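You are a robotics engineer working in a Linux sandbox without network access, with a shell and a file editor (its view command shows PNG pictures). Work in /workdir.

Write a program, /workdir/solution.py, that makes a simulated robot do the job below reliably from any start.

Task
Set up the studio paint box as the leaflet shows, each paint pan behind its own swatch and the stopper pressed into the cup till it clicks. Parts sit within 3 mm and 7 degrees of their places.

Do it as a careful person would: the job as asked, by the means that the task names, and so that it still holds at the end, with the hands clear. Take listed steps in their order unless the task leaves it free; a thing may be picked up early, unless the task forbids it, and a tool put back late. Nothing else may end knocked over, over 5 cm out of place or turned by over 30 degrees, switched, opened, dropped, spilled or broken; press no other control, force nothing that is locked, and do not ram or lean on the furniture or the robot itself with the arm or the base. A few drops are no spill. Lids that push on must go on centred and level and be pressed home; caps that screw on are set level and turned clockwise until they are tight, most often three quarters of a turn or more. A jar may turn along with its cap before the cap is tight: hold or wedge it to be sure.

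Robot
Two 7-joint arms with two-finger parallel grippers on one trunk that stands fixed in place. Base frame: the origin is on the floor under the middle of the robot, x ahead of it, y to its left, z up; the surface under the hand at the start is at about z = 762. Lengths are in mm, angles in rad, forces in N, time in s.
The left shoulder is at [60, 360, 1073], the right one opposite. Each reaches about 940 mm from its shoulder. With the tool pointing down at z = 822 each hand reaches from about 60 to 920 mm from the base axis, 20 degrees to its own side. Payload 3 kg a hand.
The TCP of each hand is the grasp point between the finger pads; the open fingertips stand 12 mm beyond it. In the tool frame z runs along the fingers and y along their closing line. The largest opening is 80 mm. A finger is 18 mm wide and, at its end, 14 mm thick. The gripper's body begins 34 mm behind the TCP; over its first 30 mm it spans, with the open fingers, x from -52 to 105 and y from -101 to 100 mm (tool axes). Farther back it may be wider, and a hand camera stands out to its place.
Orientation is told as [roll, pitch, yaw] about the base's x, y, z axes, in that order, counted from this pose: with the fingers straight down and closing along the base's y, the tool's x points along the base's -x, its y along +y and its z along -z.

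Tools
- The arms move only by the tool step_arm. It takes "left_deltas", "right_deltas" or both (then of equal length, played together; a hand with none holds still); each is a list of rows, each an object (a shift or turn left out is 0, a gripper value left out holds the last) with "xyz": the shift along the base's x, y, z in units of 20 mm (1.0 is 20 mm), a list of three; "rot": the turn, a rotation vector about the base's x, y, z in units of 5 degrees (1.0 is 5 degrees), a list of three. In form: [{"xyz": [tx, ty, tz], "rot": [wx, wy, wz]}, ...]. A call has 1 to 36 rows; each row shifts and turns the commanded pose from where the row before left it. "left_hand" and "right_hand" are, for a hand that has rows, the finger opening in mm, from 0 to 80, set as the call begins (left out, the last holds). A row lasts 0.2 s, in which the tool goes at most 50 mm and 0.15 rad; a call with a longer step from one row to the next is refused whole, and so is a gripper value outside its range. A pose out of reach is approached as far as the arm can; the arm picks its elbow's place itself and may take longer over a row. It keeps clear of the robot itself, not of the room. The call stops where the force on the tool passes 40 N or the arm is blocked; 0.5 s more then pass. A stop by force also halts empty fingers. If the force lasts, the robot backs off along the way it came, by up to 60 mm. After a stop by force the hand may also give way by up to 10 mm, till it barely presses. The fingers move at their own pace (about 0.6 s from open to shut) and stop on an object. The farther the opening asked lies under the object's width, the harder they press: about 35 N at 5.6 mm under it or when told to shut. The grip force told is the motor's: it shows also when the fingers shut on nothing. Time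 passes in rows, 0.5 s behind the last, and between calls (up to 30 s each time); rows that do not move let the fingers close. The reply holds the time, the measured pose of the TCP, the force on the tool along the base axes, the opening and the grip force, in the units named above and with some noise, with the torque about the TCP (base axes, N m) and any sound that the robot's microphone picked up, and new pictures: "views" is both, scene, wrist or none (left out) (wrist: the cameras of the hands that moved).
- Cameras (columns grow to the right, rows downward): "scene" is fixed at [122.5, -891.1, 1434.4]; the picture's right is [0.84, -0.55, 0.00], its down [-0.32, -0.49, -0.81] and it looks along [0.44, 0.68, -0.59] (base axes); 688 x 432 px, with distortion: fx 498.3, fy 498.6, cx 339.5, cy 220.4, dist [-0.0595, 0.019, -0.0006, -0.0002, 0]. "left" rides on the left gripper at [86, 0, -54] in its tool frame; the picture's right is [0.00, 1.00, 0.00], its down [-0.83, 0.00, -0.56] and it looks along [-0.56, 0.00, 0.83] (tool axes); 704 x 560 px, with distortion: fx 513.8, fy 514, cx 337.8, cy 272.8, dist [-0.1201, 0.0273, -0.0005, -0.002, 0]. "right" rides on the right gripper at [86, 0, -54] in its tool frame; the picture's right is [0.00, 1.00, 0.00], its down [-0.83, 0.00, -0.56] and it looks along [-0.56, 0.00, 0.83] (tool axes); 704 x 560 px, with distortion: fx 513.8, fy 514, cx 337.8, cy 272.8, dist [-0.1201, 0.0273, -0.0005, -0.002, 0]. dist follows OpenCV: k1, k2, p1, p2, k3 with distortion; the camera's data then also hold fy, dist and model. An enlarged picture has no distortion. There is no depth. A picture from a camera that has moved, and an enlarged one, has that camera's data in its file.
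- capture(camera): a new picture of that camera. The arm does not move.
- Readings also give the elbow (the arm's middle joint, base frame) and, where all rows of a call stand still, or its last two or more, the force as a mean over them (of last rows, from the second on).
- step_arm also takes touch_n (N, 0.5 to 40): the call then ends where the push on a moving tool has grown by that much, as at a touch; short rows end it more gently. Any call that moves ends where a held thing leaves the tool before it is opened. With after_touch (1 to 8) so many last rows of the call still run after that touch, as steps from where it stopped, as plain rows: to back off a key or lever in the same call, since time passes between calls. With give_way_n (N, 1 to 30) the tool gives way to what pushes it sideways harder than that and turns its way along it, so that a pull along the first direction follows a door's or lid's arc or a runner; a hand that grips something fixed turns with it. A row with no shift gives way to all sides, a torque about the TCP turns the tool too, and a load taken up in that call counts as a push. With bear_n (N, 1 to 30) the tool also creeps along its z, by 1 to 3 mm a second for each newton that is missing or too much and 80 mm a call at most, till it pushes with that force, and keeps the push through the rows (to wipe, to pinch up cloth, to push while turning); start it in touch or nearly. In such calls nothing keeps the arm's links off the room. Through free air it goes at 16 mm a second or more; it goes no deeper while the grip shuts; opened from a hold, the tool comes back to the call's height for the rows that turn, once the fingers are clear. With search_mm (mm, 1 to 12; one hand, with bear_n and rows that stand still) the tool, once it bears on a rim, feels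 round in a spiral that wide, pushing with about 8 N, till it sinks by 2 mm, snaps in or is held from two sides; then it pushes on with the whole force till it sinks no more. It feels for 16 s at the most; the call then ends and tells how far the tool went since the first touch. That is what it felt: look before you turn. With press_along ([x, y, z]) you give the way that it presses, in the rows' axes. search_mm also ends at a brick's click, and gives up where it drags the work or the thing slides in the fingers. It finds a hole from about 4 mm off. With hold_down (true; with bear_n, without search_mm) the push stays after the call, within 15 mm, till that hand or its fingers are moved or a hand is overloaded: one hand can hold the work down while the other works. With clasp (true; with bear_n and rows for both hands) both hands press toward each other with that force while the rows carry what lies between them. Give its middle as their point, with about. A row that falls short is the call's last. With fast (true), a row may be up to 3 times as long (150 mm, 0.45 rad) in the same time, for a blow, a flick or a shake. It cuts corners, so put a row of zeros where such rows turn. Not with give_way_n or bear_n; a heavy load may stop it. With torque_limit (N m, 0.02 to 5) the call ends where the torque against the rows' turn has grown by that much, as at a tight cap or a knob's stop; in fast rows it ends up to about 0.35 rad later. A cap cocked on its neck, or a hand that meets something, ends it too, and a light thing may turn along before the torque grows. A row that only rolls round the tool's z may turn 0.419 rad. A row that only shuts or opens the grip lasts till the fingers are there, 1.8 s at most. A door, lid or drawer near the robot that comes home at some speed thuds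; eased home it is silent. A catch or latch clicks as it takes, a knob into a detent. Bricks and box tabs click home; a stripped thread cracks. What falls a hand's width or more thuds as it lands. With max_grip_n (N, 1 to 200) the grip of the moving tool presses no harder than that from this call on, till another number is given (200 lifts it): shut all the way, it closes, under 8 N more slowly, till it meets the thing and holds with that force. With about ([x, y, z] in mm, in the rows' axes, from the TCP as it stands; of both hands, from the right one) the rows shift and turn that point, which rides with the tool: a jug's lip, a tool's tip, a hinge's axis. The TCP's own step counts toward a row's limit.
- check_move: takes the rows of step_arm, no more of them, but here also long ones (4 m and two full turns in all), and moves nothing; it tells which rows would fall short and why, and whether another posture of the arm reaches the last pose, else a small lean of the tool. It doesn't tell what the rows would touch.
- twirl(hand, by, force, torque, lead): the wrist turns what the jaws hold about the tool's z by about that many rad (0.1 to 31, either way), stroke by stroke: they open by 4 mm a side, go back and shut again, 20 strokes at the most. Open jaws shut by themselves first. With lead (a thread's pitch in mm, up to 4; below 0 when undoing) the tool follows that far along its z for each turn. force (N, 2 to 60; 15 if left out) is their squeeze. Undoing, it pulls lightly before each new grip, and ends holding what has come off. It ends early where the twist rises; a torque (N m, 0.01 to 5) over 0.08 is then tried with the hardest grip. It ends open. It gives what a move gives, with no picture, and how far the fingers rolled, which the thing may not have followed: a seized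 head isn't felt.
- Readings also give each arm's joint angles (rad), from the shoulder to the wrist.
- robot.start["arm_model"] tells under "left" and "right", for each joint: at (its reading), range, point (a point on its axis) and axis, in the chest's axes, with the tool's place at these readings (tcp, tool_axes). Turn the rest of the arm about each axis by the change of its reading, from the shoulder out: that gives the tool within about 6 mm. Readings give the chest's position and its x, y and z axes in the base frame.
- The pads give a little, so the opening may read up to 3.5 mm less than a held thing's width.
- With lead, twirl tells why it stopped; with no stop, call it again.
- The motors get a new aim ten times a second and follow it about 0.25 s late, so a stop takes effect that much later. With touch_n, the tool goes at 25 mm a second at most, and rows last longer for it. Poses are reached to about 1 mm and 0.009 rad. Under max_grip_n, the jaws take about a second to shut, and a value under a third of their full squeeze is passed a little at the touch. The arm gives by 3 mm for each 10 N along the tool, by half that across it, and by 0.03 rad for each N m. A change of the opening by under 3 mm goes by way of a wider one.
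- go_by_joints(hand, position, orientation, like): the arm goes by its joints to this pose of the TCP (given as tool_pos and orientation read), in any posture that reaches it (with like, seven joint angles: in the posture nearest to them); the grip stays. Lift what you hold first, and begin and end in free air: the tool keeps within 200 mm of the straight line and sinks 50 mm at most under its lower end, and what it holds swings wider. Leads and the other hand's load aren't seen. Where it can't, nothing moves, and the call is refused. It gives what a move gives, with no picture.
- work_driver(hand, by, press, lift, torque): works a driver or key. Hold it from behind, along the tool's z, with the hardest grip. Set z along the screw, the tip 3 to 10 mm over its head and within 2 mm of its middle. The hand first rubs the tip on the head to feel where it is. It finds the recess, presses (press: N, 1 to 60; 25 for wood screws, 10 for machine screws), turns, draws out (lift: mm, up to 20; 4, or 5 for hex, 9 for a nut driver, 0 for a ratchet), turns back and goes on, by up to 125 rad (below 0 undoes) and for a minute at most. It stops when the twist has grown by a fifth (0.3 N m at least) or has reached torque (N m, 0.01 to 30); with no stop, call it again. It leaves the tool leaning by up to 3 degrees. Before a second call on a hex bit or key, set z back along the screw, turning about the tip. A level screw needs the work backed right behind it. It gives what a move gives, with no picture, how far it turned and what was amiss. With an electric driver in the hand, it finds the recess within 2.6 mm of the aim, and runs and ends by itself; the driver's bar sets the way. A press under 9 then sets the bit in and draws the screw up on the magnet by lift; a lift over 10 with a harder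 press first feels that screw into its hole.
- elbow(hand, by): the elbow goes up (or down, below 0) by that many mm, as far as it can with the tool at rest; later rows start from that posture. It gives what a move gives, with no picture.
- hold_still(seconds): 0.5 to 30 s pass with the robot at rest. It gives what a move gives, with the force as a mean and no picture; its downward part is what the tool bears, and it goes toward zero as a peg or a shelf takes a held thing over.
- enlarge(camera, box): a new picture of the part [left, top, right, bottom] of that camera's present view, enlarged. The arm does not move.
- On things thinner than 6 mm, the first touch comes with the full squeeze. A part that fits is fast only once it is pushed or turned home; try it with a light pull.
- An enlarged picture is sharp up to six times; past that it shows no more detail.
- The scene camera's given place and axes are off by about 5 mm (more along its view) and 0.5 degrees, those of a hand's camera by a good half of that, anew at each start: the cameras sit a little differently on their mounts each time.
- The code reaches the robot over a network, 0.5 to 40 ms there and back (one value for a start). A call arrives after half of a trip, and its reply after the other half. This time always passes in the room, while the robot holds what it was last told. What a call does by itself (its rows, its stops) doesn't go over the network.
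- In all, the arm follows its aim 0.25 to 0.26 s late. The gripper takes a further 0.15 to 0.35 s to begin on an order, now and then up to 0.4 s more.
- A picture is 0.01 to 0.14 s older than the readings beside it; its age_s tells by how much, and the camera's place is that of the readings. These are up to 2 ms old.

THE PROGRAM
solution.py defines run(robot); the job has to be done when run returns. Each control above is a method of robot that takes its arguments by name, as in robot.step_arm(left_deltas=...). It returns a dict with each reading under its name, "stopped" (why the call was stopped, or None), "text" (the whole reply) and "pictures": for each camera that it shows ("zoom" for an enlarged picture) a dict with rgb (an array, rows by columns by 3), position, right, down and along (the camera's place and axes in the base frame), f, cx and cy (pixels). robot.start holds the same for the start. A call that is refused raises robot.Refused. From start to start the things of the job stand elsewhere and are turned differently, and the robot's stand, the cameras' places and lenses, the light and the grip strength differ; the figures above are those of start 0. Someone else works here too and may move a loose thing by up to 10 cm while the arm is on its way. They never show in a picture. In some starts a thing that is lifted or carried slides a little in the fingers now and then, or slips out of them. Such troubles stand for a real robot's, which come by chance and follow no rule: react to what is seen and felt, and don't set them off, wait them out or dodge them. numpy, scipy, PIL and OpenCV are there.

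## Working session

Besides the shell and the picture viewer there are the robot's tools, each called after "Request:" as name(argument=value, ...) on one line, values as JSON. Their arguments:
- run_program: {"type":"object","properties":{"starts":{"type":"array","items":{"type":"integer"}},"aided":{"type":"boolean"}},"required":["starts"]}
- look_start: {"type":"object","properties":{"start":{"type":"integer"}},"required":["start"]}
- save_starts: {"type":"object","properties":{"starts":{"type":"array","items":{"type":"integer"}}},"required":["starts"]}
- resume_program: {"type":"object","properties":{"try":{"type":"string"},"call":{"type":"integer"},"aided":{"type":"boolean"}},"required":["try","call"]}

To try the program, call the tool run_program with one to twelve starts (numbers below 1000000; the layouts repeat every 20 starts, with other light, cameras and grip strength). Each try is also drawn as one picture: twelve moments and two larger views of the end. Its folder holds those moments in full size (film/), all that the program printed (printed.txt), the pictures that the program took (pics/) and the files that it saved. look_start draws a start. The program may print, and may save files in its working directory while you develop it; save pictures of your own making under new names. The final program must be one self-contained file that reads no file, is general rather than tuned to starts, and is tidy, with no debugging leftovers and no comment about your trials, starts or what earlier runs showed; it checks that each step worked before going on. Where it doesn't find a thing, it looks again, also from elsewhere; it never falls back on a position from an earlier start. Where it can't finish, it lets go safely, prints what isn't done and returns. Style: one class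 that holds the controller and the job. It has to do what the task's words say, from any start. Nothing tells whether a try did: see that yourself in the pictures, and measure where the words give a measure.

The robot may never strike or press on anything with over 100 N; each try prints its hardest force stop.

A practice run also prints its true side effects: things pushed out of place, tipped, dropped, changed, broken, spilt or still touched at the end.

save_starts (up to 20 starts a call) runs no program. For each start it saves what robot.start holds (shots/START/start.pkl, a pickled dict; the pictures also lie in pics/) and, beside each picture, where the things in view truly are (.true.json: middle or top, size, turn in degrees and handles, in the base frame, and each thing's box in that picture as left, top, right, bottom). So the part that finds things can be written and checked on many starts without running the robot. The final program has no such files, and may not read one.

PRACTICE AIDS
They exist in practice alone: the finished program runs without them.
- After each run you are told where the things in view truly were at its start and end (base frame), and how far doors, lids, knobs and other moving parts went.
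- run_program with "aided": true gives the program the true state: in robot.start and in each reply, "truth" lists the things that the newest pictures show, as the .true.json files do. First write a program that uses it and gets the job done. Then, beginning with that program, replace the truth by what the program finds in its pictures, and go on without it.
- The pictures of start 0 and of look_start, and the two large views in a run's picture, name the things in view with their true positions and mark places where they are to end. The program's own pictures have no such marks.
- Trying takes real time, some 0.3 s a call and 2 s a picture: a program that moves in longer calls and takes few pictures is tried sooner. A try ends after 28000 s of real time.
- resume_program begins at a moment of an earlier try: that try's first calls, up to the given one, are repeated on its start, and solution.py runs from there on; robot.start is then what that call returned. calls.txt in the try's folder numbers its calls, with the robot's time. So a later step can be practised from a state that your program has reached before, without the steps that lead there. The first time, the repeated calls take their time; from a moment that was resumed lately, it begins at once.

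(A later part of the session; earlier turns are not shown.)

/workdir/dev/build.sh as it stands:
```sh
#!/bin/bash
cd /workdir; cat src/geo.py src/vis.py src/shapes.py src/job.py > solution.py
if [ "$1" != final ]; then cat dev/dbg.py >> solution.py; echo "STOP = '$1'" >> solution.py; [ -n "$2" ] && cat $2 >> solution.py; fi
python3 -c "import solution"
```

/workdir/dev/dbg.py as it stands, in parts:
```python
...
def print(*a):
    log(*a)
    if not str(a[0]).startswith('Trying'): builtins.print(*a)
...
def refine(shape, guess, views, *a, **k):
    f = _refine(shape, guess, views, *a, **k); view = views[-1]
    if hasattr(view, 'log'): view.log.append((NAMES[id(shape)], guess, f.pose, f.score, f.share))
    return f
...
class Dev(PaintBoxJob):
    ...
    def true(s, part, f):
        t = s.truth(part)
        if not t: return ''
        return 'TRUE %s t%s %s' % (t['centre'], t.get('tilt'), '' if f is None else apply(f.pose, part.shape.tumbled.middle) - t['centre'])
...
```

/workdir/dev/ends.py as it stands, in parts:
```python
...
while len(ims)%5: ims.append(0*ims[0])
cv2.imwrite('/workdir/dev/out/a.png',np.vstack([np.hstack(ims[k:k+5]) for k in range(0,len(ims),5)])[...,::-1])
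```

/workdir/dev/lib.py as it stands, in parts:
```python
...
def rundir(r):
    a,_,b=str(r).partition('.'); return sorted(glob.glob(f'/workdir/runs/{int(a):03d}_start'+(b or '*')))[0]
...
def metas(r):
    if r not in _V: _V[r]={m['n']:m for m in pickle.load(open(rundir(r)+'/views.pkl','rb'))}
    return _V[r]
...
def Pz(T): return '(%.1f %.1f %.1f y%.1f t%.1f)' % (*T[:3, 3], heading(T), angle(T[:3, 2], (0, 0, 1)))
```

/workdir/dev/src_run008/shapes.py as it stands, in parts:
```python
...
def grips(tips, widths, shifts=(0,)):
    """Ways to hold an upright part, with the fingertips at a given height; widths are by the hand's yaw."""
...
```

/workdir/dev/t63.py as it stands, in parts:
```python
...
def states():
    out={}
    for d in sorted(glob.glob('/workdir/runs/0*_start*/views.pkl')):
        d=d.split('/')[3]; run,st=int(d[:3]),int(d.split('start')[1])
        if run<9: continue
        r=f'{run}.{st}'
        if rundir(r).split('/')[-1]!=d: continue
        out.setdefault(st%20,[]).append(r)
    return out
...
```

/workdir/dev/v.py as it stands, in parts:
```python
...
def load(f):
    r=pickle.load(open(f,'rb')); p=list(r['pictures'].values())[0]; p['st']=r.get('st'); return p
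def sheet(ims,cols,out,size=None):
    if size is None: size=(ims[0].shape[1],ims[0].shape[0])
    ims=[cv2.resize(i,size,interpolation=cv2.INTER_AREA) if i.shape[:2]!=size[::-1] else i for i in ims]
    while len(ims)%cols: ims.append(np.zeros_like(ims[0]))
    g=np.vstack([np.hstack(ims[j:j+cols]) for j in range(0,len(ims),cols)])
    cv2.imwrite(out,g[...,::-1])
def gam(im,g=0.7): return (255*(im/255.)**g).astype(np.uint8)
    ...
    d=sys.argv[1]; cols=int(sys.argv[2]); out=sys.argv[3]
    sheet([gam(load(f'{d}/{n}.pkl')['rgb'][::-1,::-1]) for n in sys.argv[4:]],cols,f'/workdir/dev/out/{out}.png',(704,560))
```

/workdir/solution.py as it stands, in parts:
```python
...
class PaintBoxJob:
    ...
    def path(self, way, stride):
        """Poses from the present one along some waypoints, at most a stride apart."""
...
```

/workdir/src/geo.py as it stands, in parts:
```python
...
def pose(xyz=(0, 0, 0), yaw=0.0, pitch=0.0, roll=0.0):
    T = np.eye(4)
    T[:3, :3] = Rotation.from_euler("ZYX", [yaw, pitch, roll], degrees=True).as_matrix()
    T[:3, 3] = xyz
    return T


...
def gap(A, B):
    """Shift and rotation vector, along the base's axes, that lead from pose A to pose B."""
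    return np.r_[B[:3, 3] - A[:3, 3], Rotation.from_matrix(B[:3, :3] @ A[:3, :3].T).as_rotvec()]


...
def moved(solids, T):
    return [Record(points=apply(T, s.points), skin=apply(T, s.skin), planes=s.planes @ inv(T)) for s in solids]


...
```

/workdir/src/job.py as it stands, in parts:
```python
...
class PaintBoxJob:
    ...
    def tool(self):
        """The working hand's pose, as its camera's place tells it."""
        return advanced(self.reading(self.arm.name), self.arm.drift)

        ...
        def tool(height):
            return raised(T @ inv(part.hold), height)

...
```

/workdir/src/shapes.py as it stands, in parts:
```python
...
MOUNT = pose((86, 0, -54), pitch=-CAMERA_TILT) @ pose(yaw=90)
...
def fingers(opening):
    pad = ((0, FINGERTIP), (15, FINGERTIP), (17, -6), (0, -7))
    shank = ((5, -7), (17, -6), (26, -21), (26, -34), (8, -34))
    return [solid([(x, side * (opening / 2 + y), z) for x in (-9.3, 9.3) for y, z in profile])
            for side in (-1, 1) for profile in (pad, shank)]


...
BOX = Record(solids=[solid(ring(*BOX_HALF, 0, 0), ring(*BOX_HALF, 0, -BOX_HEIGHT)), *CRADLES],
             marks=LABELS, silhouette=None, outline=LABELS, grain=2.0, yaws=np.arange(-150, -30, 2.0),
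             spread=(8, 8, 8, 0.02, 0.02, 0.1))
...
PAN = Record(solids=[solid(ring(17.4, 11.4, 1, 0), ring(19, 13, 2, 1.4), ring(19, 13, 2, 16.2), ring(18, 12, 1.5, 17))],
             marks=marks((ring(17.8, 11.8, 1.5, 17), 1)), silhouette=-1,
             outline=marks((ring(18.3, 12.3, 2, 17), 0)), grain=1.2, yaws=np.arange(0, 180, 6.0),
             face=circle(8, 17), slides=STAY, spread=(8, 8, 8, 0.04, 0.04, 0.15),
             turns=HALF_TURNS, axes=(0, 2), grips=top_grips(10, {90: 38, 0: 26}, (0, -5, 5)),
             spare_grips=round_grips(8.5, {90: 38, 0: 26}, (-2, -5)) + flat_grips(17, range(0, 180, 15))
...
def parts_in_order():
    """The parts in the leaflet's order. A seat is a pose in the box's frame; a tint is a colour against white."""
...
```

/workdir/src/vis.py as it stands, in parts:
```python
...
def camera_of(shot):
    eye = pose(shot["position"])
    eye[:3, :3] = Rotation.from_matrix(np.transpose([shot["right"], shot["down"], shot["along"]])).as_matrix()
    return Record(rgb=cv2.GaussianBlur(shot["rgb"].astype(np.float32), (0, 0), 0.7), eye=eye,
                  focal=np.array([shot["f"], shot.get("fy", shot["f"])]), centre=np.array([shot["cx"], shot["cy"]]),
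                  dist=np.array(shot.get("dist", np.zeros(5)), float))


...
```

```bash
cd /workdir; cat src/vis.py
```

```text
# ---------------------------------------------------------------- vision
# A view is a picture with its camera. An edge's contrast is 1 where it gets whiter outward,
# -1 where it gets darker outward and 0 where above all the hue changes.

GRAIN = 2.0             # spacing of the lattice on which a tumbled part is looked for


def camera_of(shot):
    eye = pose(shot["position"])
    eye[:3, :3] = Rotation.from_matrix(np.transpose([shot["right"], shot["down"], shot["along"]])).as_matrix()
    return Record(rgb=cv2.GaussianBlur(shot["rgb"].astype(np.float32), (0, 0), 0.7), eye=eye,
                  focal=np.array([shot["f"], shot.get("fy", shot["f"])]), centre=np.array([shot["cx"], shot["cy"]]),
                  dist=np.array(shot.get("dist", np.zeros(5)), float))


def project(view, points, eye=None):
    """Pixel places of points of the base frame."""
    q = apply(inv(view.eye if eye is None else eye), points)
    depth = np.maximum(q[..., 2], 1.0)
    x, y = (q[..., 0] / depth).clip(-1.5, 1.5), (q[..., 1] / depth).clip(-1.5, 1.5)
    k1, k2, p1, p2, k3 = view.dist
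    r = x * x + y * y
    gain = 1 + r * (k1 + r * (k2 + r * k3))
    return np.stack([x * gain + 2 * p1 * x * y + p2 * (r + 2 * x * x),
                     y * gain + 2 * p2 * x * y + p1 * (r + 2 * y * y)], -1) * view.focal + view.centre


def sample(image, uv):
    values = cv2.remap(image, uv.reshape(-1, *uv.shape[-2:]).astype(np.float32, copy=False), None, cv2.INTER_LINEAR,
                       borderMode=cv2.BORDER_REPLICATE)
    return values.reshape(uv.shape[:-1] + image.shape[2:])


def in_sight(view, uv):
    return ((uv > 5) & (uv < np.array(view.rgb.shape[1::-1]) - 6)).all(-1)


def visible(view, points, others=()):
    return in_sight(view, project(view, points)) & ~hidden(points, view.eye[:3, 3], view.fingers + list(others), 0.3)


def colours_at(view, points):
    return sample(view.rgb, project(view, points))


def colour_at(view, points):
    return np.median(colours_at(view, points), 0)


def colour_gap(a, b, brightness=0.3):
    """How unlike colours are in hue and, with some weight, in brightness."""
    a, b = a + 4, b + 4
    top_a, top_b = a.max(-1, keepdims=True), b.max(-1, keepdims=True)
    return np.hypot(norm(a / top_a - b / top_b, axis=-1), brightness * np.log(top_a / top_b)[..., 0])


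def shows_seam(view, T, points, along):
    """Whether a thin dark line runs along a good part of some level loop."""
    offsets = np.arange(-1, 1.01, 0.05)[:, None] * np.cross(along, (0, 0, 1))[:, None]
    profile = colours_at(view, apply(T, points[:, None] + offsets)).mean(2)
    dip = (np.minimum(profile[:, :-12], profile[:, 12:]) - profile[:, 6:-6]).max(1)
    return np.mean(dip > 0.015 * profile.mean(1)) > 0.2


def level_grid(centre, span, grain):
    ticks = np.arange(-span, span, grain)
    return np.dstack([*np.meshgrid(ticks, ticks), np.zeros((len(ticks),) * 2)]) + centre


def responses(view, grid, outlines):
    """For each flat outline, how well the picture's edges run along it round each point of a level grid."""
    uv, grain = project(view, grid), grid[0, 1, 0] - grid[0, 0, 0]
    blur = 0.4 * grain * view.focal[0] / norm(grid.mean((0, 1)) - view.eye[:3, 3])
    plan = sample(cv2.GaussianBlur(view.rgb, (0, 0), blur), uv)
    slope = (cv2.Sobel(plan, -1, 1, 0) + 1j * cv2.Sobel(plan, -1, 0, 1)) / 8
    field = (slope ** 2).mean(2) / ((abs(slope) ** 2).mean(2) + 2.0 ** 2) * in_sight(view, uv)
    size = fft.next_fast_len(len(grid))
    spectrum = fft.fft2(gaussian_filter(field, 0.6).astype(np.complex64), (size, size))
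    for points, along in outlines:
        cells = np.rint(points[:, :2] / grain).astype(int) % size
        kernel = np.zeros_like(spectrum)
        np.add.at(kernel, tuple(cells.T[::-1]), np.exp(2j * np.arctan2(-along[:, 0], along[:, 1])) / len(cells))
        yield fft.ifft2(spectrum * fft.fft2(kernel).conj()).real[:len(grid), :len(grid)].copy()


def on_level(points, eye, z):
    """Where the lines of sight through some points meet a level."""
    return eye + (points - eye) * (z - eye[2]) / (points - eye)[..., 2:]


def look_alikes(T, length, eye, levels):
    """Poses of a rod, with its ends at some levels, that look from an eye as it does at T."""
    rods, ends = [T], apply(T, [(-length / 2, 0, 0), (length / 2, 0, 0)])
    for pair in product(levels, repeat=2):
        a, b = on_level(ends, eye, np.reshape(pair, (2, 1)))
        x, y, z = b - a
        if abs(norm(b - a) - length) < 12:
            rods.append(pose((a + b) / 2, *np.degrees([np.arctan2(y, x), np.arctan2(-z, np.hypot(x, y))])))
    return rods


def sightings(shape, view, level, count):
    """Upright poses, standing at the given level, at which the top of a shape matches the picture best."""
    eye, ray = view.eye[:3, 3], view.eye[:3, 2]
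    centre = on_level(eye + ray, eye, level + shape.outline[0][0, 2])
    grid = level_grid(centre, 0.85 * norm(centre - eye), shape.grain)
    outlines = [[apply(pose(yaw=yaw), column) for column in shape.outline[:2]] for yaw in shape.yaws]
    best, best_yaw = np.zeros((2, *grid.shape[:2]))
    for yaw, score in zip(shape.yaws, responses(view, grid, outlines)):
        best_yaw[score > best], best = yaw, np.maximum(best, score)
    j, i = np.nonzero((best == cv2.dilate(best, np.ones((9, 9)))) & (best > 0.2))
    return [Record(pose=pose((*grid[j[k], i[k], :2], level), best_yaw[j[k], i[k]]), score=best[j[k], i[k]])
            for k in np.argsort(-best[j, i])[:count]]


def tumbled_sightings(shape, views, lattice, bonus, count):
    """Poses, any way up and with their middle on a lattice, at which a shape matches some pictures best."""
    centre = lattice.mean((0, 1, 2))
    poses = [pose(centre, yaw) @ attitude @ inv(pose(shape.middle))
             for attitude, yaw in product(shape.attitudes, range(0, 360, 15))]

    def outline(T, view):
        points, along, _, _ = own_edges(shape, T, view)
        here, ahead = (on_level(apply(T, points + by * along), view.eye[:3, 3], centre[2]) for by in (0, 0.1))
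        return here - centre, ahead - here

    def scores(view):
        cast = on_level(lattice, view.eye[:3, 3], centre[2])
        grid = level_grid(centre, abs(cast - centre).max() + 35, GRAIN)
        cells = ((cast - grid[0, 0])[..., :2] / GRAIN).astype(np.float32)
        return (sample(score, cells) for score in responses(view, grid, (outline(T, view) for T in poses)))

    found = []
    for T, *each in zip(poses, *map(scores, views)):
        merit = sum(each) / len(each) + bonus
        found.append((merit.max(), pose(lattice.reshape(-1, 3)[merit.argmax()] - centre) @ T))
    return [T for _, T in sorted(found, key=lambda pair: -pair[0])[:count]]


def brightest_outline(shape, view, places, yaws):
    """Of some poses, the one at which a shape's flat outline has white within and dark without."""
    points, along, _ = (column[::10] for column in shape.marks)
    normal = np.cross(points - points.mean(0), along).sum(0)
    outward = np.cross(along, normal / norm(normal))
    white = cv2.GaussianBlur(view.rgb.min(2), (0, 0), 1.5)
    best = []
    for yaw in yaws:
        inner, outer = (project(view, places[:, None] + apply(pose(yaw=yaw), points + side * outward))
                        for side in (-3, 3))
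        score = (np.tanh((sample(white, inner) - sample(white, outer)) / 25) * in_sight(view, outer)).mean(1)
        best.append((score.max(), yaw, score.argmax()))
    _, yaw, k = max(best)
    return pose(places[k], yaw)


def own_edges(shape, T, view):
    """The edge points that a shape turns to the eye, in its own frame, their directions, contrasts and share."""
    edges = [shape.marks] if shape.marks else []
    for s in shape.solids if shape.silhouette is not None else []:
        q = apply(inv(view.eye) @ T, s.points)
        outermost = cv2.convexHull((q[:, :2] / q[:, 2:]).astype(np.float32), None, True, False)[:, 0]
        edges.append(marks((s.points[outermost], shape.silhouette)))
    points, along, contrast = (np.concatenate(column) for column in zip(*edges))
    keep = ~hidden(points, apply(inv(T), view.eye[:3, 3]), shape.solids, -0.25)
    return points[keep], along[keep], contrast[keep], keep.mean()


def model_edges(shape, T, view, others):
    """Those of a shape's own edges that nothing else hides."""
    points, along, contrast, share = own_edges(shape, T, view)
    keep = visible(view, apply(T, points), others)
    return points[keep], along[keep], contrast[keep], share * keep.mean()


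def find_edges(shape, T, view, others, reach):
    """For each visible edge point of a shape, the picture's best edge within reach mm of it."""
    points, along, contrast, share = model_edges(shape, T, view, others)
    if len(points) < 30:
        return None
    uv = project(view, apply(T, points))
    tangent = project(view, apply(T, points + 0.1 * along)) - uv
    tangent /= norm(tangent, axis=1, keepdims=True) + 1e-9
    normal = np.c_[-tangent[:, 1], tangent[:, 0]]
    scale = view.focal[0] / np.median(apply(inv(view.eye) @ T, points)[:, 2])
    span = max(reach * scale, 1.5)
    s = np.arange(-np.ceil(span) - 2, np.ceil(span) + 2.1, 0.5)
    line = uv[:, None] + s[:, None] * normal[:, None]
    profile = np.mean([sample(view.rgb, line + k * tangent[:, None]) for k in (-1.5, 0, 1.5)], 0)
    slope, s = profile[:, 4:] - profile[:, :-4], s[2:-2]
    white = profile.min(2)
    strength = np.where(contrast[:, None] == 0, np.hypot(3 * slope.std(2), 0.4 * slope.mean(2)),
                        contrast[:, None] * (white[:, 4:] - white[:, :-4]))
    peak = (strength[:, 1:-1] >= strength[:, :-2]) & (strength[:, 1:-1] > strength[:, 2:])
    merit = np.sqrt(strength[:, 1:-1].clip(0)) * peak * np.exp(-0.5 * (s[1:-1] / span) ** 2)
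    row, k = np.arange(len(uv)), merit.argmax(1) + 1
    before, top, after = (strength[row, k + i] for i in (-1, 0, 1))
    offset = s[k] + (0.25 * (before - after) / np.minimum(before - 2 * top + after, -1e-6)).clip(-0.5, 0.5)
    weight = (merit.max(1) > 0) * ((top - 2.0) / 8.0).clip(0, 1)
    return Record(points=points, uv=uv + offset[:, None] * normal, normal=normal, weight=weight,
                  view=view, scale=scale, share=share)


def misfit(edges, T, eye=None):
    """How far, in mm, the shape's edge points lie from the edges found for them."""
    return ((project(edges.view, apply(T, edges.points), eye) - edges.uv) * edges.normal).sum(1) / edges.scale


def solve(residual, weight, spread, soft, x):
    """Robust least squares; each unknown is expected within its spread of 0."""
    spread = np.asarray(spread, float)
    r = residual(x)
    J = np.array([(residual(x + step) - r) * 1e3 for step in np.diag(spread) * 1e-3]).T
    y = np.zeros(len(x))
    for _ in range(6):
        w = weight / (1 + ((r + J @ y) / soft) ** 2) / 0.5 ** 2
        y = np.linalg.solve(J.T @ (J * w[:, None]) + np.eye(len(x)), -J.T @ (w * r) - x / spread)
    return x + y * spread


def refine(shape, guess, views, others=(), reaches=(4, 2.5, 1.5, 1, 0.7, 0.6), freedom=1.0):
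    """Fit a shape to the edges in some pictures: its pose, the share of its edges in sight, and of those that agree."""
    x, spread = np.zeros(6), np.multiply(shape.spread, freedom)
    for reach in reaches:
        found = list(filter(None, (find_edges(shape, guess @ nudge(x), view, others, reach) for view in views)))
        if not found:
            return Record(pose=guess, share=0.0, score=0.0)
        x = solve(lambda x: np.concatenate([misfit(edges, guess @ nudge(x)) for edges in found]),
                  np.concatenate([edges.weight for edges in found]), spread, reach / 3, x)
    T = guess @ nudge(x)
    agree = [(edges.weight > 0.1) & (abs(misfit(edges, T)) < max(0.35, 1.2 / edges.scale)) for edges in found]
    return Record(pose=T, share=sum(edges.share for edges in found) / len(views), score=np.concatenate(agree).mean())
```

Request:
run_program(starts=[7008,7001,7009], aided=true)

```text
start 7008: the program ran to its end; ended at 572 s after 437 calls; force stops 0; side effects: none; picture: runs/024_start7008/film.png
truly, at the start (base frame, mm): studio paint box middle [663.0, -235.0, 781.0], turned -92.0 degrees; yellow paint pan middle [611.0, -481.0, 778.0], turned -86.0 degrees; orange paint pan middle [609.0, 16.0, 778.0], turned -92.0 degrees; red paint pan middle [675.0, -38.0, 778.0], turned -90.0 degrees; pink paint pan middle [609.0, 124.0, 778.0], turned -95.0 degrees; purple paint pan middle [612.0, -589.0, 778.0], turned -94.0 degrees; blue paint pan middle [691.0, 71.0, 778.0], turned -45.0 degrees; teal paint pan middle [609.0, -38.0, 778.0], turned -85.0 degrees; green paint pan middle [602.0, -541.0, 778.0], turned -63.0 degrees; beige paint pan middle [675.0, 16.0, 778.0], turned -86.0 degrees; brown paint pan middle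 [611.0, -427.0, 778.0], turned -93.0 degrees; black paint pan middle [609.0, 70.0, 778.0], turned -88.0 degrees; white paint pan middle [675.0, 124.0, 778.0], turned -89.0 degrees; mixing dish middle [704.0, -439.0, 779.0], turned -89.0 degrees; water cup middle [704.0, -517.0, 789.0], turned -89.0 degrees; studio paintbrush middle [735.0, 40.0, 782.0], turned 180.0 degrees
truly, at the end (base frame, mm): studio paint box middle [663.0, -235.0, 781.0], turned -92.0 degrees; yellow paint pan middle [684.0, -119.0, 787.0], turned -92.0 degrees; orange paint pan middle [683.0, -150.0, 787.0], turned -92.0 degrees; red paint pan middle [683.0, -181.0, 787.0], turned -92.0 degrees; pink paint pan middle [681.0, -213.0, 787.0], turned -92.0 degrees; purple paint pan middle [681.0, -243.0, 787.0], turned -91.0 degrees; blue paint pan middle [680.0, -274.0, 787.0], turned -91.0 degrees; teal paint pan middle [620.0, -117.0, 787.0], turned -92.0 degrees; beige paint pan middle [619.0, -179.0, 787.0], turned -91.0 degrees; brown paint pan middle [617.0, -211.0, 787.0], turned -92.0 degrees; black paint pan middle [616.0, -242.0, 787.0], turned -91.0 degrees; white paint pan middle [615.0, -272.0, 787.0], turned -92.0 degrees; mixing dish middle [610.0, -331.0, 787.0], turned -92.0 degrees; water cup middle [678.0, -334.0, 797.0], turned -75.0 degrees; studio paintbrush middle [735.0, -197.0, 798.0], turned 178.0 degrees; cup stopper middle [678.0, -334.0, 822.0], turned -75.0 degrees
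The paint box is set up.

start 7001: the program ran to its end; ended at 545 s after 401 calls; force stops 0; side effects: none; picture: runs/024_start7001/film.png
truly, at the start (base frame, mm): studio paint box middle [619.0, -246.0, 781.0], turned -90.0 degrees; yellow paint pan middle [540.0, -501.0, 778.0], turned 133.0 degrees; orange paint pan middle [559.0, 16.0, 778.0], turned -92.0 degrees; red paint pan middle [625.0, -38.0, 778.0], turned -90.0 degrees; pink paint pan middle [559.0, 124.0, 778.0], turned -95.0 degrees; purple paint pan middle [548.0, -598.0, 778.0], turned 9.0 degrees; blue paint pan middle [625.0, 70.0, 778.0], turned -93.0 degrees; teal paint pan middle [559.0, -38.0, 778.0], turned -85.0 degrees; green paint pan middle [559.0, -550.0, 778.0], turned -91.0 degrees; beige paint pan middle [625.0, 16.0, 778.0], turned -86.0 degrees; brown paint pan middle [559.0, -442.0, 778.0], turned -94.0 degrees; black paint pan middle [559.0, 70.0, 778.0], turned -88.0 degrees; white paint pan middle [622.0, 141.0, 778.0], turned -77.0 degrees; mixing dish middle [662.0, -447.0, 779.0], turned 57.0 degrees; water cup middle [652.0, -533.0, 789.0], turned -90.0 degrees; studio paintbrush middle [685.0, 40.0, 782.0], turned 180.0 degrees
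truly, at the end (base frame, mm): studio paint box middle [620.0, -246.0, 781.0], turned -90.0 degrees; yellow paint pan middle [637.0, -131.0, 787.0], turned 90.0 degrees; orange paint pan middle [637.0, -161.0, 787.0], turned -89.0 degrees; red paint pan middle [638.0, -193.0, 787.0], turned -90.0 degrees; pink paint pan middle [638.0, -223.0, 787.0], turned -89.0 degrees; purple paint pan middle [638.0, -254.0, 787.0], turned -89.0 degrees; blue paint pan middle [639.0, -285.0, 787.0], turned -90.0 degrees; teal paint pan middle [573.0, -131.0, 787.0], turned -90.0 degrees; beige paint pan middle [574.0, -193.0, 787.0], turned -90.0 degrees; brown paint pan middle [573.0, -224.0, 787.0], turned -90.0 degrees; black paint pan middle [575.0, -254.0, 787.0], turned -90.0 degrees; white paint pan middle [575.0, -285.0, 787.0], turned -90.0 degrees; mixing dish middle [571.0, -345.0, 787.0], turned 90.0 degrees; water cup middle [639.0, -344.0, 797.0], turned -74.0 degrees; studio paintbrush middle [690.0, -205.0, 799.0], turned -179.0 degrees; cup stopper middle [639.0, -344.0, 822.0], turned -92.0 degrees
The paint box is set up.

start 7009: the program ran to its end; ended at 521 s after 379 calls; force stops 0; side effects: none; picture: runs/024_start7009/film.png
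truly, at the start (base frame, mm): studio paint box middle [606.0, -196.0, 781.0], turned -93.0 degrees; yellow paint pan middle [559.0, -446.0, 778.0], turned -87.0 degrees; orange paint pan middle [559.0, 66.0, 778.0], turned -92.0 degrees; red paint pan middle [643.0, -5.0, 778.0], turned -176.0 degrees; pink paint pan middle [559.0, 174.0, 778.0], turned -95.0 degrees; purple paint pan middle [559.0, -554.0, 778.0], turned -95.0 degrees; blue paint pan middle [641.0, 125.0, 778.0], turned 128.0 degrees; teal paint pan middle [559.0, 12.0, 778.0], turned -85.0 degrees; green paint pan middle [559.0, -500.0, 778.0], turned -91.0 degrees; beige paint pan middle [625.0, 66.0, 778.0], turned -86.0 degrees; brown paint pan middle [559.0, -392.0, 778.0], turned -94.0 degrees; black paint pan middle [559.0, 120.0, 778.0], turned -88.0 degrees; white paint pan middle [625.0, 174.0, 778.0], turned -89.0 degrees; mixing dish middle [655.0, -380.0, 779.0], turned -7.0 degrees; water cup middle [652.0, -483.0, 789.0], turned -90.0 degrees; studio paintbrush middle [685.0, 90.0, 782.0], turned 180.0 degrees
truly, at the end (base frame, mm): studio paint box middle [606.0, -196.0, 781.0], turned -93.0 degrees; yellow paint pan middle [630.0, -81.0, 787.0], turned -93.0 degrees; orange paint pan middle [628.0, -112.0, 787.0], turned -93.0 degrees; red paint pan middle [627.0, -143.0, 787.0], turned -93.0 degrees; pink paint pan middle [625.0, -175.0, 787.0], turned -93.0 degrees; purple paint pan middle [624.0, -205.0, 787.0], turned -92.0 degrees; blue paint pan middle [623.0, -237.0, 787.0], turned 88.0 degrees; teal paint pan middle [566.0, -78.0, 787.0], turned -92.0 degrees; beige paint pan middle [562.0, -140.0, 787.0], turned -93.0 degrees; black paint pan middle [560.0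, -203.0, 787.0], turned -93.0 degrees; white paint pan middle [558.0, -234.0, 787.0], turned -93.0 degrees; mixing dish middle [552.0, -293.0, 787.0], turned 87.0 degrees; water cup middle [620.0, -296.0, 797.0], turned -62.0 degrees; studio paintbrush middle [677.0, -160.0, 798.0], turned -3.0 degrees; cup stopper middle [620.0, -296.0, 822.0], turned -62.0 degrees; water cup board middle [617.0, -473.0, 766.0], turned -90.0 degrees
The paint box is set up.
```

```bash
cd /workdir; bash dev/build.sh final; cmp solution.py keep/solution_v3.py && echo clean; cat dev/v.py; cat > dev/pp.py <<'E'
# pp.py run cols n n n ...   plain pictures of a try
import sys,glob,cv2,numpy as np
sys.path.insert(0,'/workdir/dev')
from v import sheet,gam
d=glob.glob('/workdir/runs/'+sys.argv[1])[0]; ims=[]
for n in sys.argv[3:]:
    f=glob.glob(f'{d}/pics/{int(n):03d}_*.png')[0]
    im=np.ascontiguousarray(gam(cv2.imread(f)[...,::-1],.7)[::-1,::-1]); cv2.putText(im,f.split('/')[-1],(5,im.shape[0]-10),0,1,(0,255,0),2); ims.append(im)
c=int(sys.argv[2]); sheet(ims,c,'/workdir/dev/out/a.png',(1408//c,1120//c))
E
cat runs/023_start7008/printed.txt | head -3; python dev/pp.py 023_start7008 4 301 311 322 330 339 347 349 357 358 360 367 370 375 377 383 385
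```

```text
clean
import pickle,cv2,numpy as np,sys
def load(f):
    r=pickle.load(open(f,'rb')); p=list(r['pictures'].values())[0]; p['st']=r.get('st'); return p
def sheet(ims,cols,out,size=None):
    if size is None: size=(ims[0].shape[1],ims[0].shape[0])
    ims=[cv2.resize(i,size,interpolation=cv2.INTER_AREA) if i.shape[:2]!=size[::-1] else i for i in ims]
    while len(ims)%cols: ims.append(np.zeros_like(ims[0]))
    g=np.vstack([np.hstack(ims[j:j+cols]) for j in range(0,len(ims),cols)])
    cv2.imwrite(out,g[...,::-1])
def gam(im,g=0.7): return (255*(im/255.)**g).astype(np.uint8)
if __name__=='__main__':
    d=sys.argv[1]; cols=int(sys.argv[2]); out=sys.argv[3]
    sheet([gam(load(f'{d}/{n}.pkl')['rgb'][::-1,::-1]) for n in sys.argv[4:]],cols,f'/workdir/dev/out/{out}.png',(704,560))
Trying again: the black pan is not between the fingers
Trying again: the white pan does not go into its seat
Trying again: the white pan does not go into its seat
```

View /workdir/dev/out/a.png

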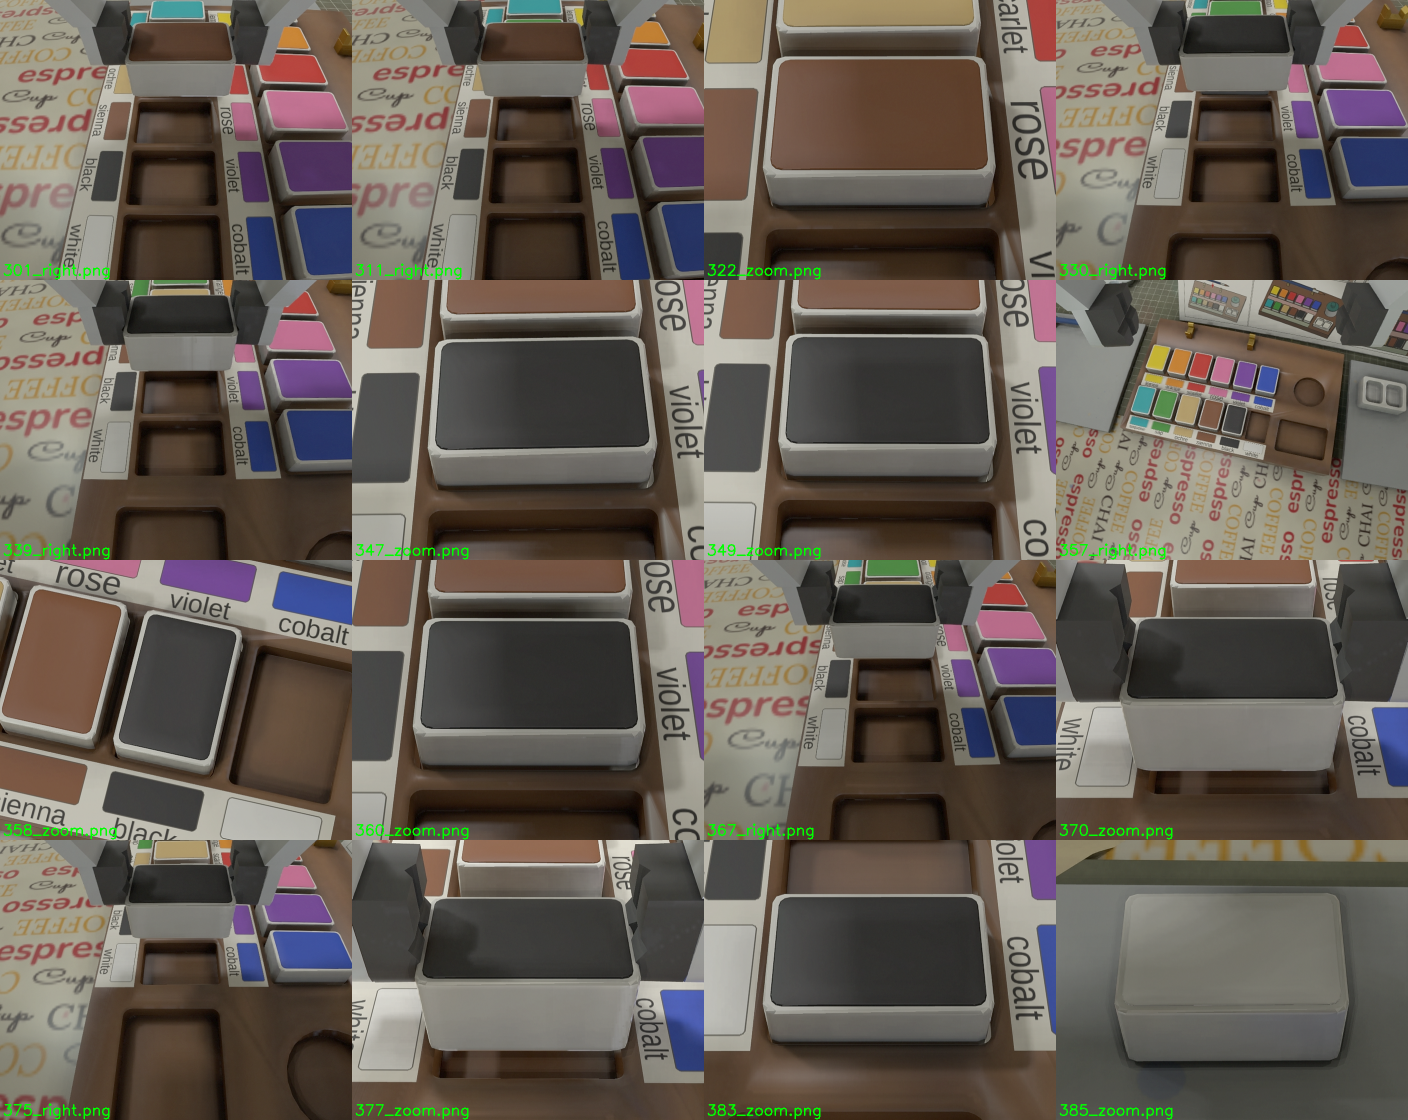

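```bash
cd /workdir/dev; cat > t71.py <<'E'
from lib import *
def plain(run, dev):
    """views of a plain try, with the calibration of a logged try on the same start"""
    ms=metas(dev); cal={}
    for n,m in ms.items():
        if not m['zoom']: cal[m['arm']]=n
    fix={a:inv(ms[n]['mounted'])@ms[n]['eye'] for a,n in cal.items()}
    bias={}
    for a,n in cal.items():
        F=sorted((f for f in glob.glob(f'{rundir(dev)}/pics/*.png') if int(f.split('/')[-1].split('_')[0])>0),key=lambda f:int(f.split('/')[-1].split('_')[0])); f=F[list(ms).index(n)]
        bias[a]=np.array(json.load(open(f[:-3]+'json'))['position'])-ms[n]['mounted'][:3,3]
    def get(n,arm=None,opening=37):
        f=glob.glob(f'{rundir(run)}/pics/{n:03d}_*.png')[0]; arm=arm or f.split('_')[-1][:-4]
        j=json.load(open(f[:-3]+'json')); j['rgb']=cv2.imread(f)[...,::-1].copy()
        v=camera_of(j); v.raw=j['rgb']; v.mounted=pose(-bias[arm])@v.eye; v.eye=v.mounted@fix[arm]; v.tool=v.mounted@inv(MOUNT); v.fingers=moved(fingers(opening),v.tool); return v
    return get
if __name__=='__main__':
    get=plain('23.7008','24.7008'); ms=metas('24.7008'); true=list(ms.values())[-1]['box']; print('true',Pz(true))
    parts=parts_in_order()
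    def occ(v,B,k):
        S=[s for p in parts[:k] for s in moved(p.shape.solids,B@p.seat)]
        return S+moved(PAN.solids,v.tool@inv(PAN.grips[0].pose))
    B=true
    ns=[int(f.split('/')[-1][:3]) for f in sorted(glob.glob(rundir('23.7008')+'/pics/*_right.png'))]
    print(ns)
    for n,k in ((301,9),(311,9),(330,10),(339,10),(367,10),(375,10),(396,11),(411,11)):
        v=get(n); out=[]
        for nm,G in (('chain',B),('true',true),('alias',true@pose((31,0,0)))):
            f=refine(BOX,G,[v],occ(v,G,k)); e=gap(pose(),inv(true)@f.pose)
            out.append('%s s%.2f v%.2f %s %s'%(nm,f.score,f.share,e[:3].round(1),np.degrees(e[3:]).round(1)))
            if nm=='chain': B=f.pose
        print(n,' | '.join(out))
E
python t71.py; grep -E "calibrated| box " ../runs/024_start7008/log.txt | sed -E 's/ +/ /g' | cut -c1-150 | tail -24
```

```text
true (662.9 -235.2 785.6 y-91.5 t0.3)
[0, 3, 6, 9, 11, 14, 16, 19, 21, 24, 64, 83, 100, 100, 109, 131, 156, 165, 187, 208, 229, 249, 272, 278, 301, 311, 330, 339, 357, 367, 375, 396, 398, 411, 413, 425, 427, 451, 453, 462, 464, 475, 477, 505, 507, 517, 519, 529, 531, 555, 557, 566, 568, 580, 582, 610, 612, 621, 623, 632, 634, 659, 661, 669, 672, 684, 686, 712, 714, 723, 725, 737, 740, 765, 767, 778, 780, 790, 792, 820, 822, 830, 832, 844, 846, 874, 876, 888, 890, 899, 901, 924, 926, 934, 937, 948, 950, 974, 976, 986, 988]
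301 chain s1.00 v0.56 [-0.4  0.7 -0.1] [ 0.2 -0.2 -0.2] | true s1.00 v0.56 [-0.4  0.7 -0.1] [ 0.2 -0.2 -0.2] | alias s1.00 v0.52 [30.5  0.6 -0. ] [ 0.1 -0.2 -0.2]
311 chain s1.00 v0.58 [-0.1  0.9 -0.2] [ 0.1 -0.2 -0.2] | true s1.00 v0.57 [-0.1  0.9 -0.2] [ 0.1 -0.2 -0.2] | alias s1.00 v0.52 [30.9  0.7 -0.1] [ 0.  -0.2 -0.2]
330 chain s0.97 v0.47 [-0.3  0.9 -0.1] [ 0.1 -0.2 -0.2] | true s0.98 v0.46 [-0.3  1.  -0.1] [ 0.1 -0.2 -0.2] | alias s0.76 v0.55 [30.7  0.8 -0. ] [ 0.1 -0.3 -0.2]
339 chain s0.97 v0.41 [-0.2  0.7 -0.6] [ 0.  -0.2 -0.3] | true s0.97 v0.40 [-0.2  0.7 -0.6] [ 0.  -0.2 -0.3] | alias s0.76 v0.54 [30.8  0.5 -0.6] [-0.  -0.2 -0.3]
367 chain s0.28 v0.45 [1.6 2.3 2.8] [-0.1 -1.5 -0.6] | true s0.28 v0.44 [0.8 2.1 1.9] [-0.8 -1.5 -0. ] | alias s0.18 v0.54 [34.1  1.   4.4] [ 0.1 -0.8 -1.3]
375 chain s0.70 v0.24 [1.7 5.9 1.3] [ 0.3 -1.1 -0.1] | true s0.37 v0.28 [3.1 2.3 2.8] [ 0.3 -1.6 -0.1] | alias s0.19 v0.45 [32.4  1.2  0.8] [ 0.6 -0.5 -0.8]
396 chain s0.99 v0.21 [-0.7  6.6 -0.1] [ 0.1 -0.2  0.2] | true s0.35 v0.21 [-0.9 -0.2 -1.4] [-1.2 -1.4  1.4] | alias s0.20 v0.34 [27.   0.  -0.1] [ 0.8 -0.4  1.3]
411 chain s1.00 v0.23 [-0.6  6.5  0. ] [ 0.1 -0.2  0.1] | true s0.27 v0.24 [0.2 0.7 0.7] [ 0.1 -0.5  0.1] | alias s0.18 v0.41 [30.4 -0.6  3.4] [ 1.5 -1.4  1.1]
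[34 t58 r88] box left True fit (662.4 -236.3 778.8 y-91.6 t0.4) s1.00 v1.00 n1 moved [ 3. 2.3 -1.8]
[34 t58 r88] calibrated left [0.67, 0.39, -7.08] [-2.8 -1.2 -4.4] (663.0 -235.0 785.1 y-91.4 t0.0) white [181.5 182.3 171. ]
[68 t92 r161] box right True fit (663.2 -234.9 785.8 y-91.5 t0.1) s1.00 v0.42 n1 moved [0.1 0.1 0.6]
[88 t118 r197] box right True fit (663.2 -234.7 785.7 y-91.5 t0.2) s1.00 v0.49 n1 moved [-0. 0.2 -0. ]
[111 t145 r236] box right True fit (663.4 -234.7 785.6 y-91.5 t0.2) s1.00 v0.54 n1 moved [ 0.2 0. -0.1]
[130 t171 r269] box right True fit (663.2 -234.8 785.7 y-91.6 t0.1) s0.99 v0.59 n1 moved [-0.2 -0.1 0.1]
[139 t180 r283] box right True fit (663.3 -234.8 785.6 y-91.6 t0.1) s0.99 v0.60 n1 moved [ 0.1 0. -0.1]
[159 t207 r321] box right True fit (663.2 -234.7 785.6 y-91.5 t0.2) s1.00 v0.52 n1 moved [-0.1 0. -0. ]
[171 t217 r337] box right True fit (663.1 -234.7 785.4 y-91.5 t0.2) s0.99 v0.51 n1 moved [-0.1 -0. -0.2]
[192 t245 r370] box right True fit (663.3 -234.8 785.6 y-91.5 t0.2) s1.00 v0.41 n1 moved [ 0.2 -0.1 0.2]
[215 t273 r418] box right True fit (663.2 -234.9 785.4 y-91.5 t0.1) s1.00 v0.49 n1 moved [-0.1 -0.1 -0.1]
[231 t301 r459] box right True fit (663.8 -234.8 785.8 y-91.2 t0.1) s1.00 v0.54 n1 moved [0.6 0.1 0.4]
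[248 t325 r502] box right True fit (663.1 -234.7 785.5 y-91.6 t0.1) s1.00 v0.54 n1 moved [-0.7 0.1 -0.3]
[258 t334 r523] box right True fit (663.1 -235.3 785.6 y-91.6 t0.0) s1.00 v0.53 n1 moved [ 0. -0.6 0.1]
[276 t359 r566] box right True fit (663.3 -234.6 785.6 y-91.6 t0.1) s1.00 v0.58 n1 moved [ 0.2 0.7 -0.1]
[292 t383 r596] box right True fit (663.1 -235.2 785.9 y-91.5 t0.1) s1.00 v0.49 n1 moved [-0.2 -0.6 0.4]
[313 t412 r630] box right True fit (663.0 -234.9 785.4 y-91.6 t0.2) s0.99 v0.36 n1 moved [-0.1 0.3 -0.5]
[340 t451 r681] box right True fit (663.3 -234.7 785.5 y-91.5 t0.1) s1.00 v0.20 n1 moved [0.2 0.2 0.1]
[356 t478 r717] box right True fit (663.2 -235.0 785.7 y-91.5 t0.1) s1.00 v0.66 n1 moved [-0.1 -0.3 0.1]
[364 t488 r734] box right True fit (663.4 -234.9 785.7 y-91.6 t0.1) s1.00 v0.64 n1 moved [0.2 0.1 0.1]
[388 t519 r774] box right True fit (663.2 -235.3 785.5 y-91.6 t0.2) s1.00 v0.74 n1 moved [-0.2 -0.4 -0.2]
[410 t550 r817] box right True fit (663.2 -234.8 785.7 y-91.6 t0.2) s1.00 v0.30 n1 moved [0.1 0.5 0.2]
[421 t565 r841] box right True fit (662.9 -235.2 785.6 y-91.5 t0.3) s1.00 v1.00 n1 moved [-0.4 -0.3 -0.2]
The paint box is set up.
```

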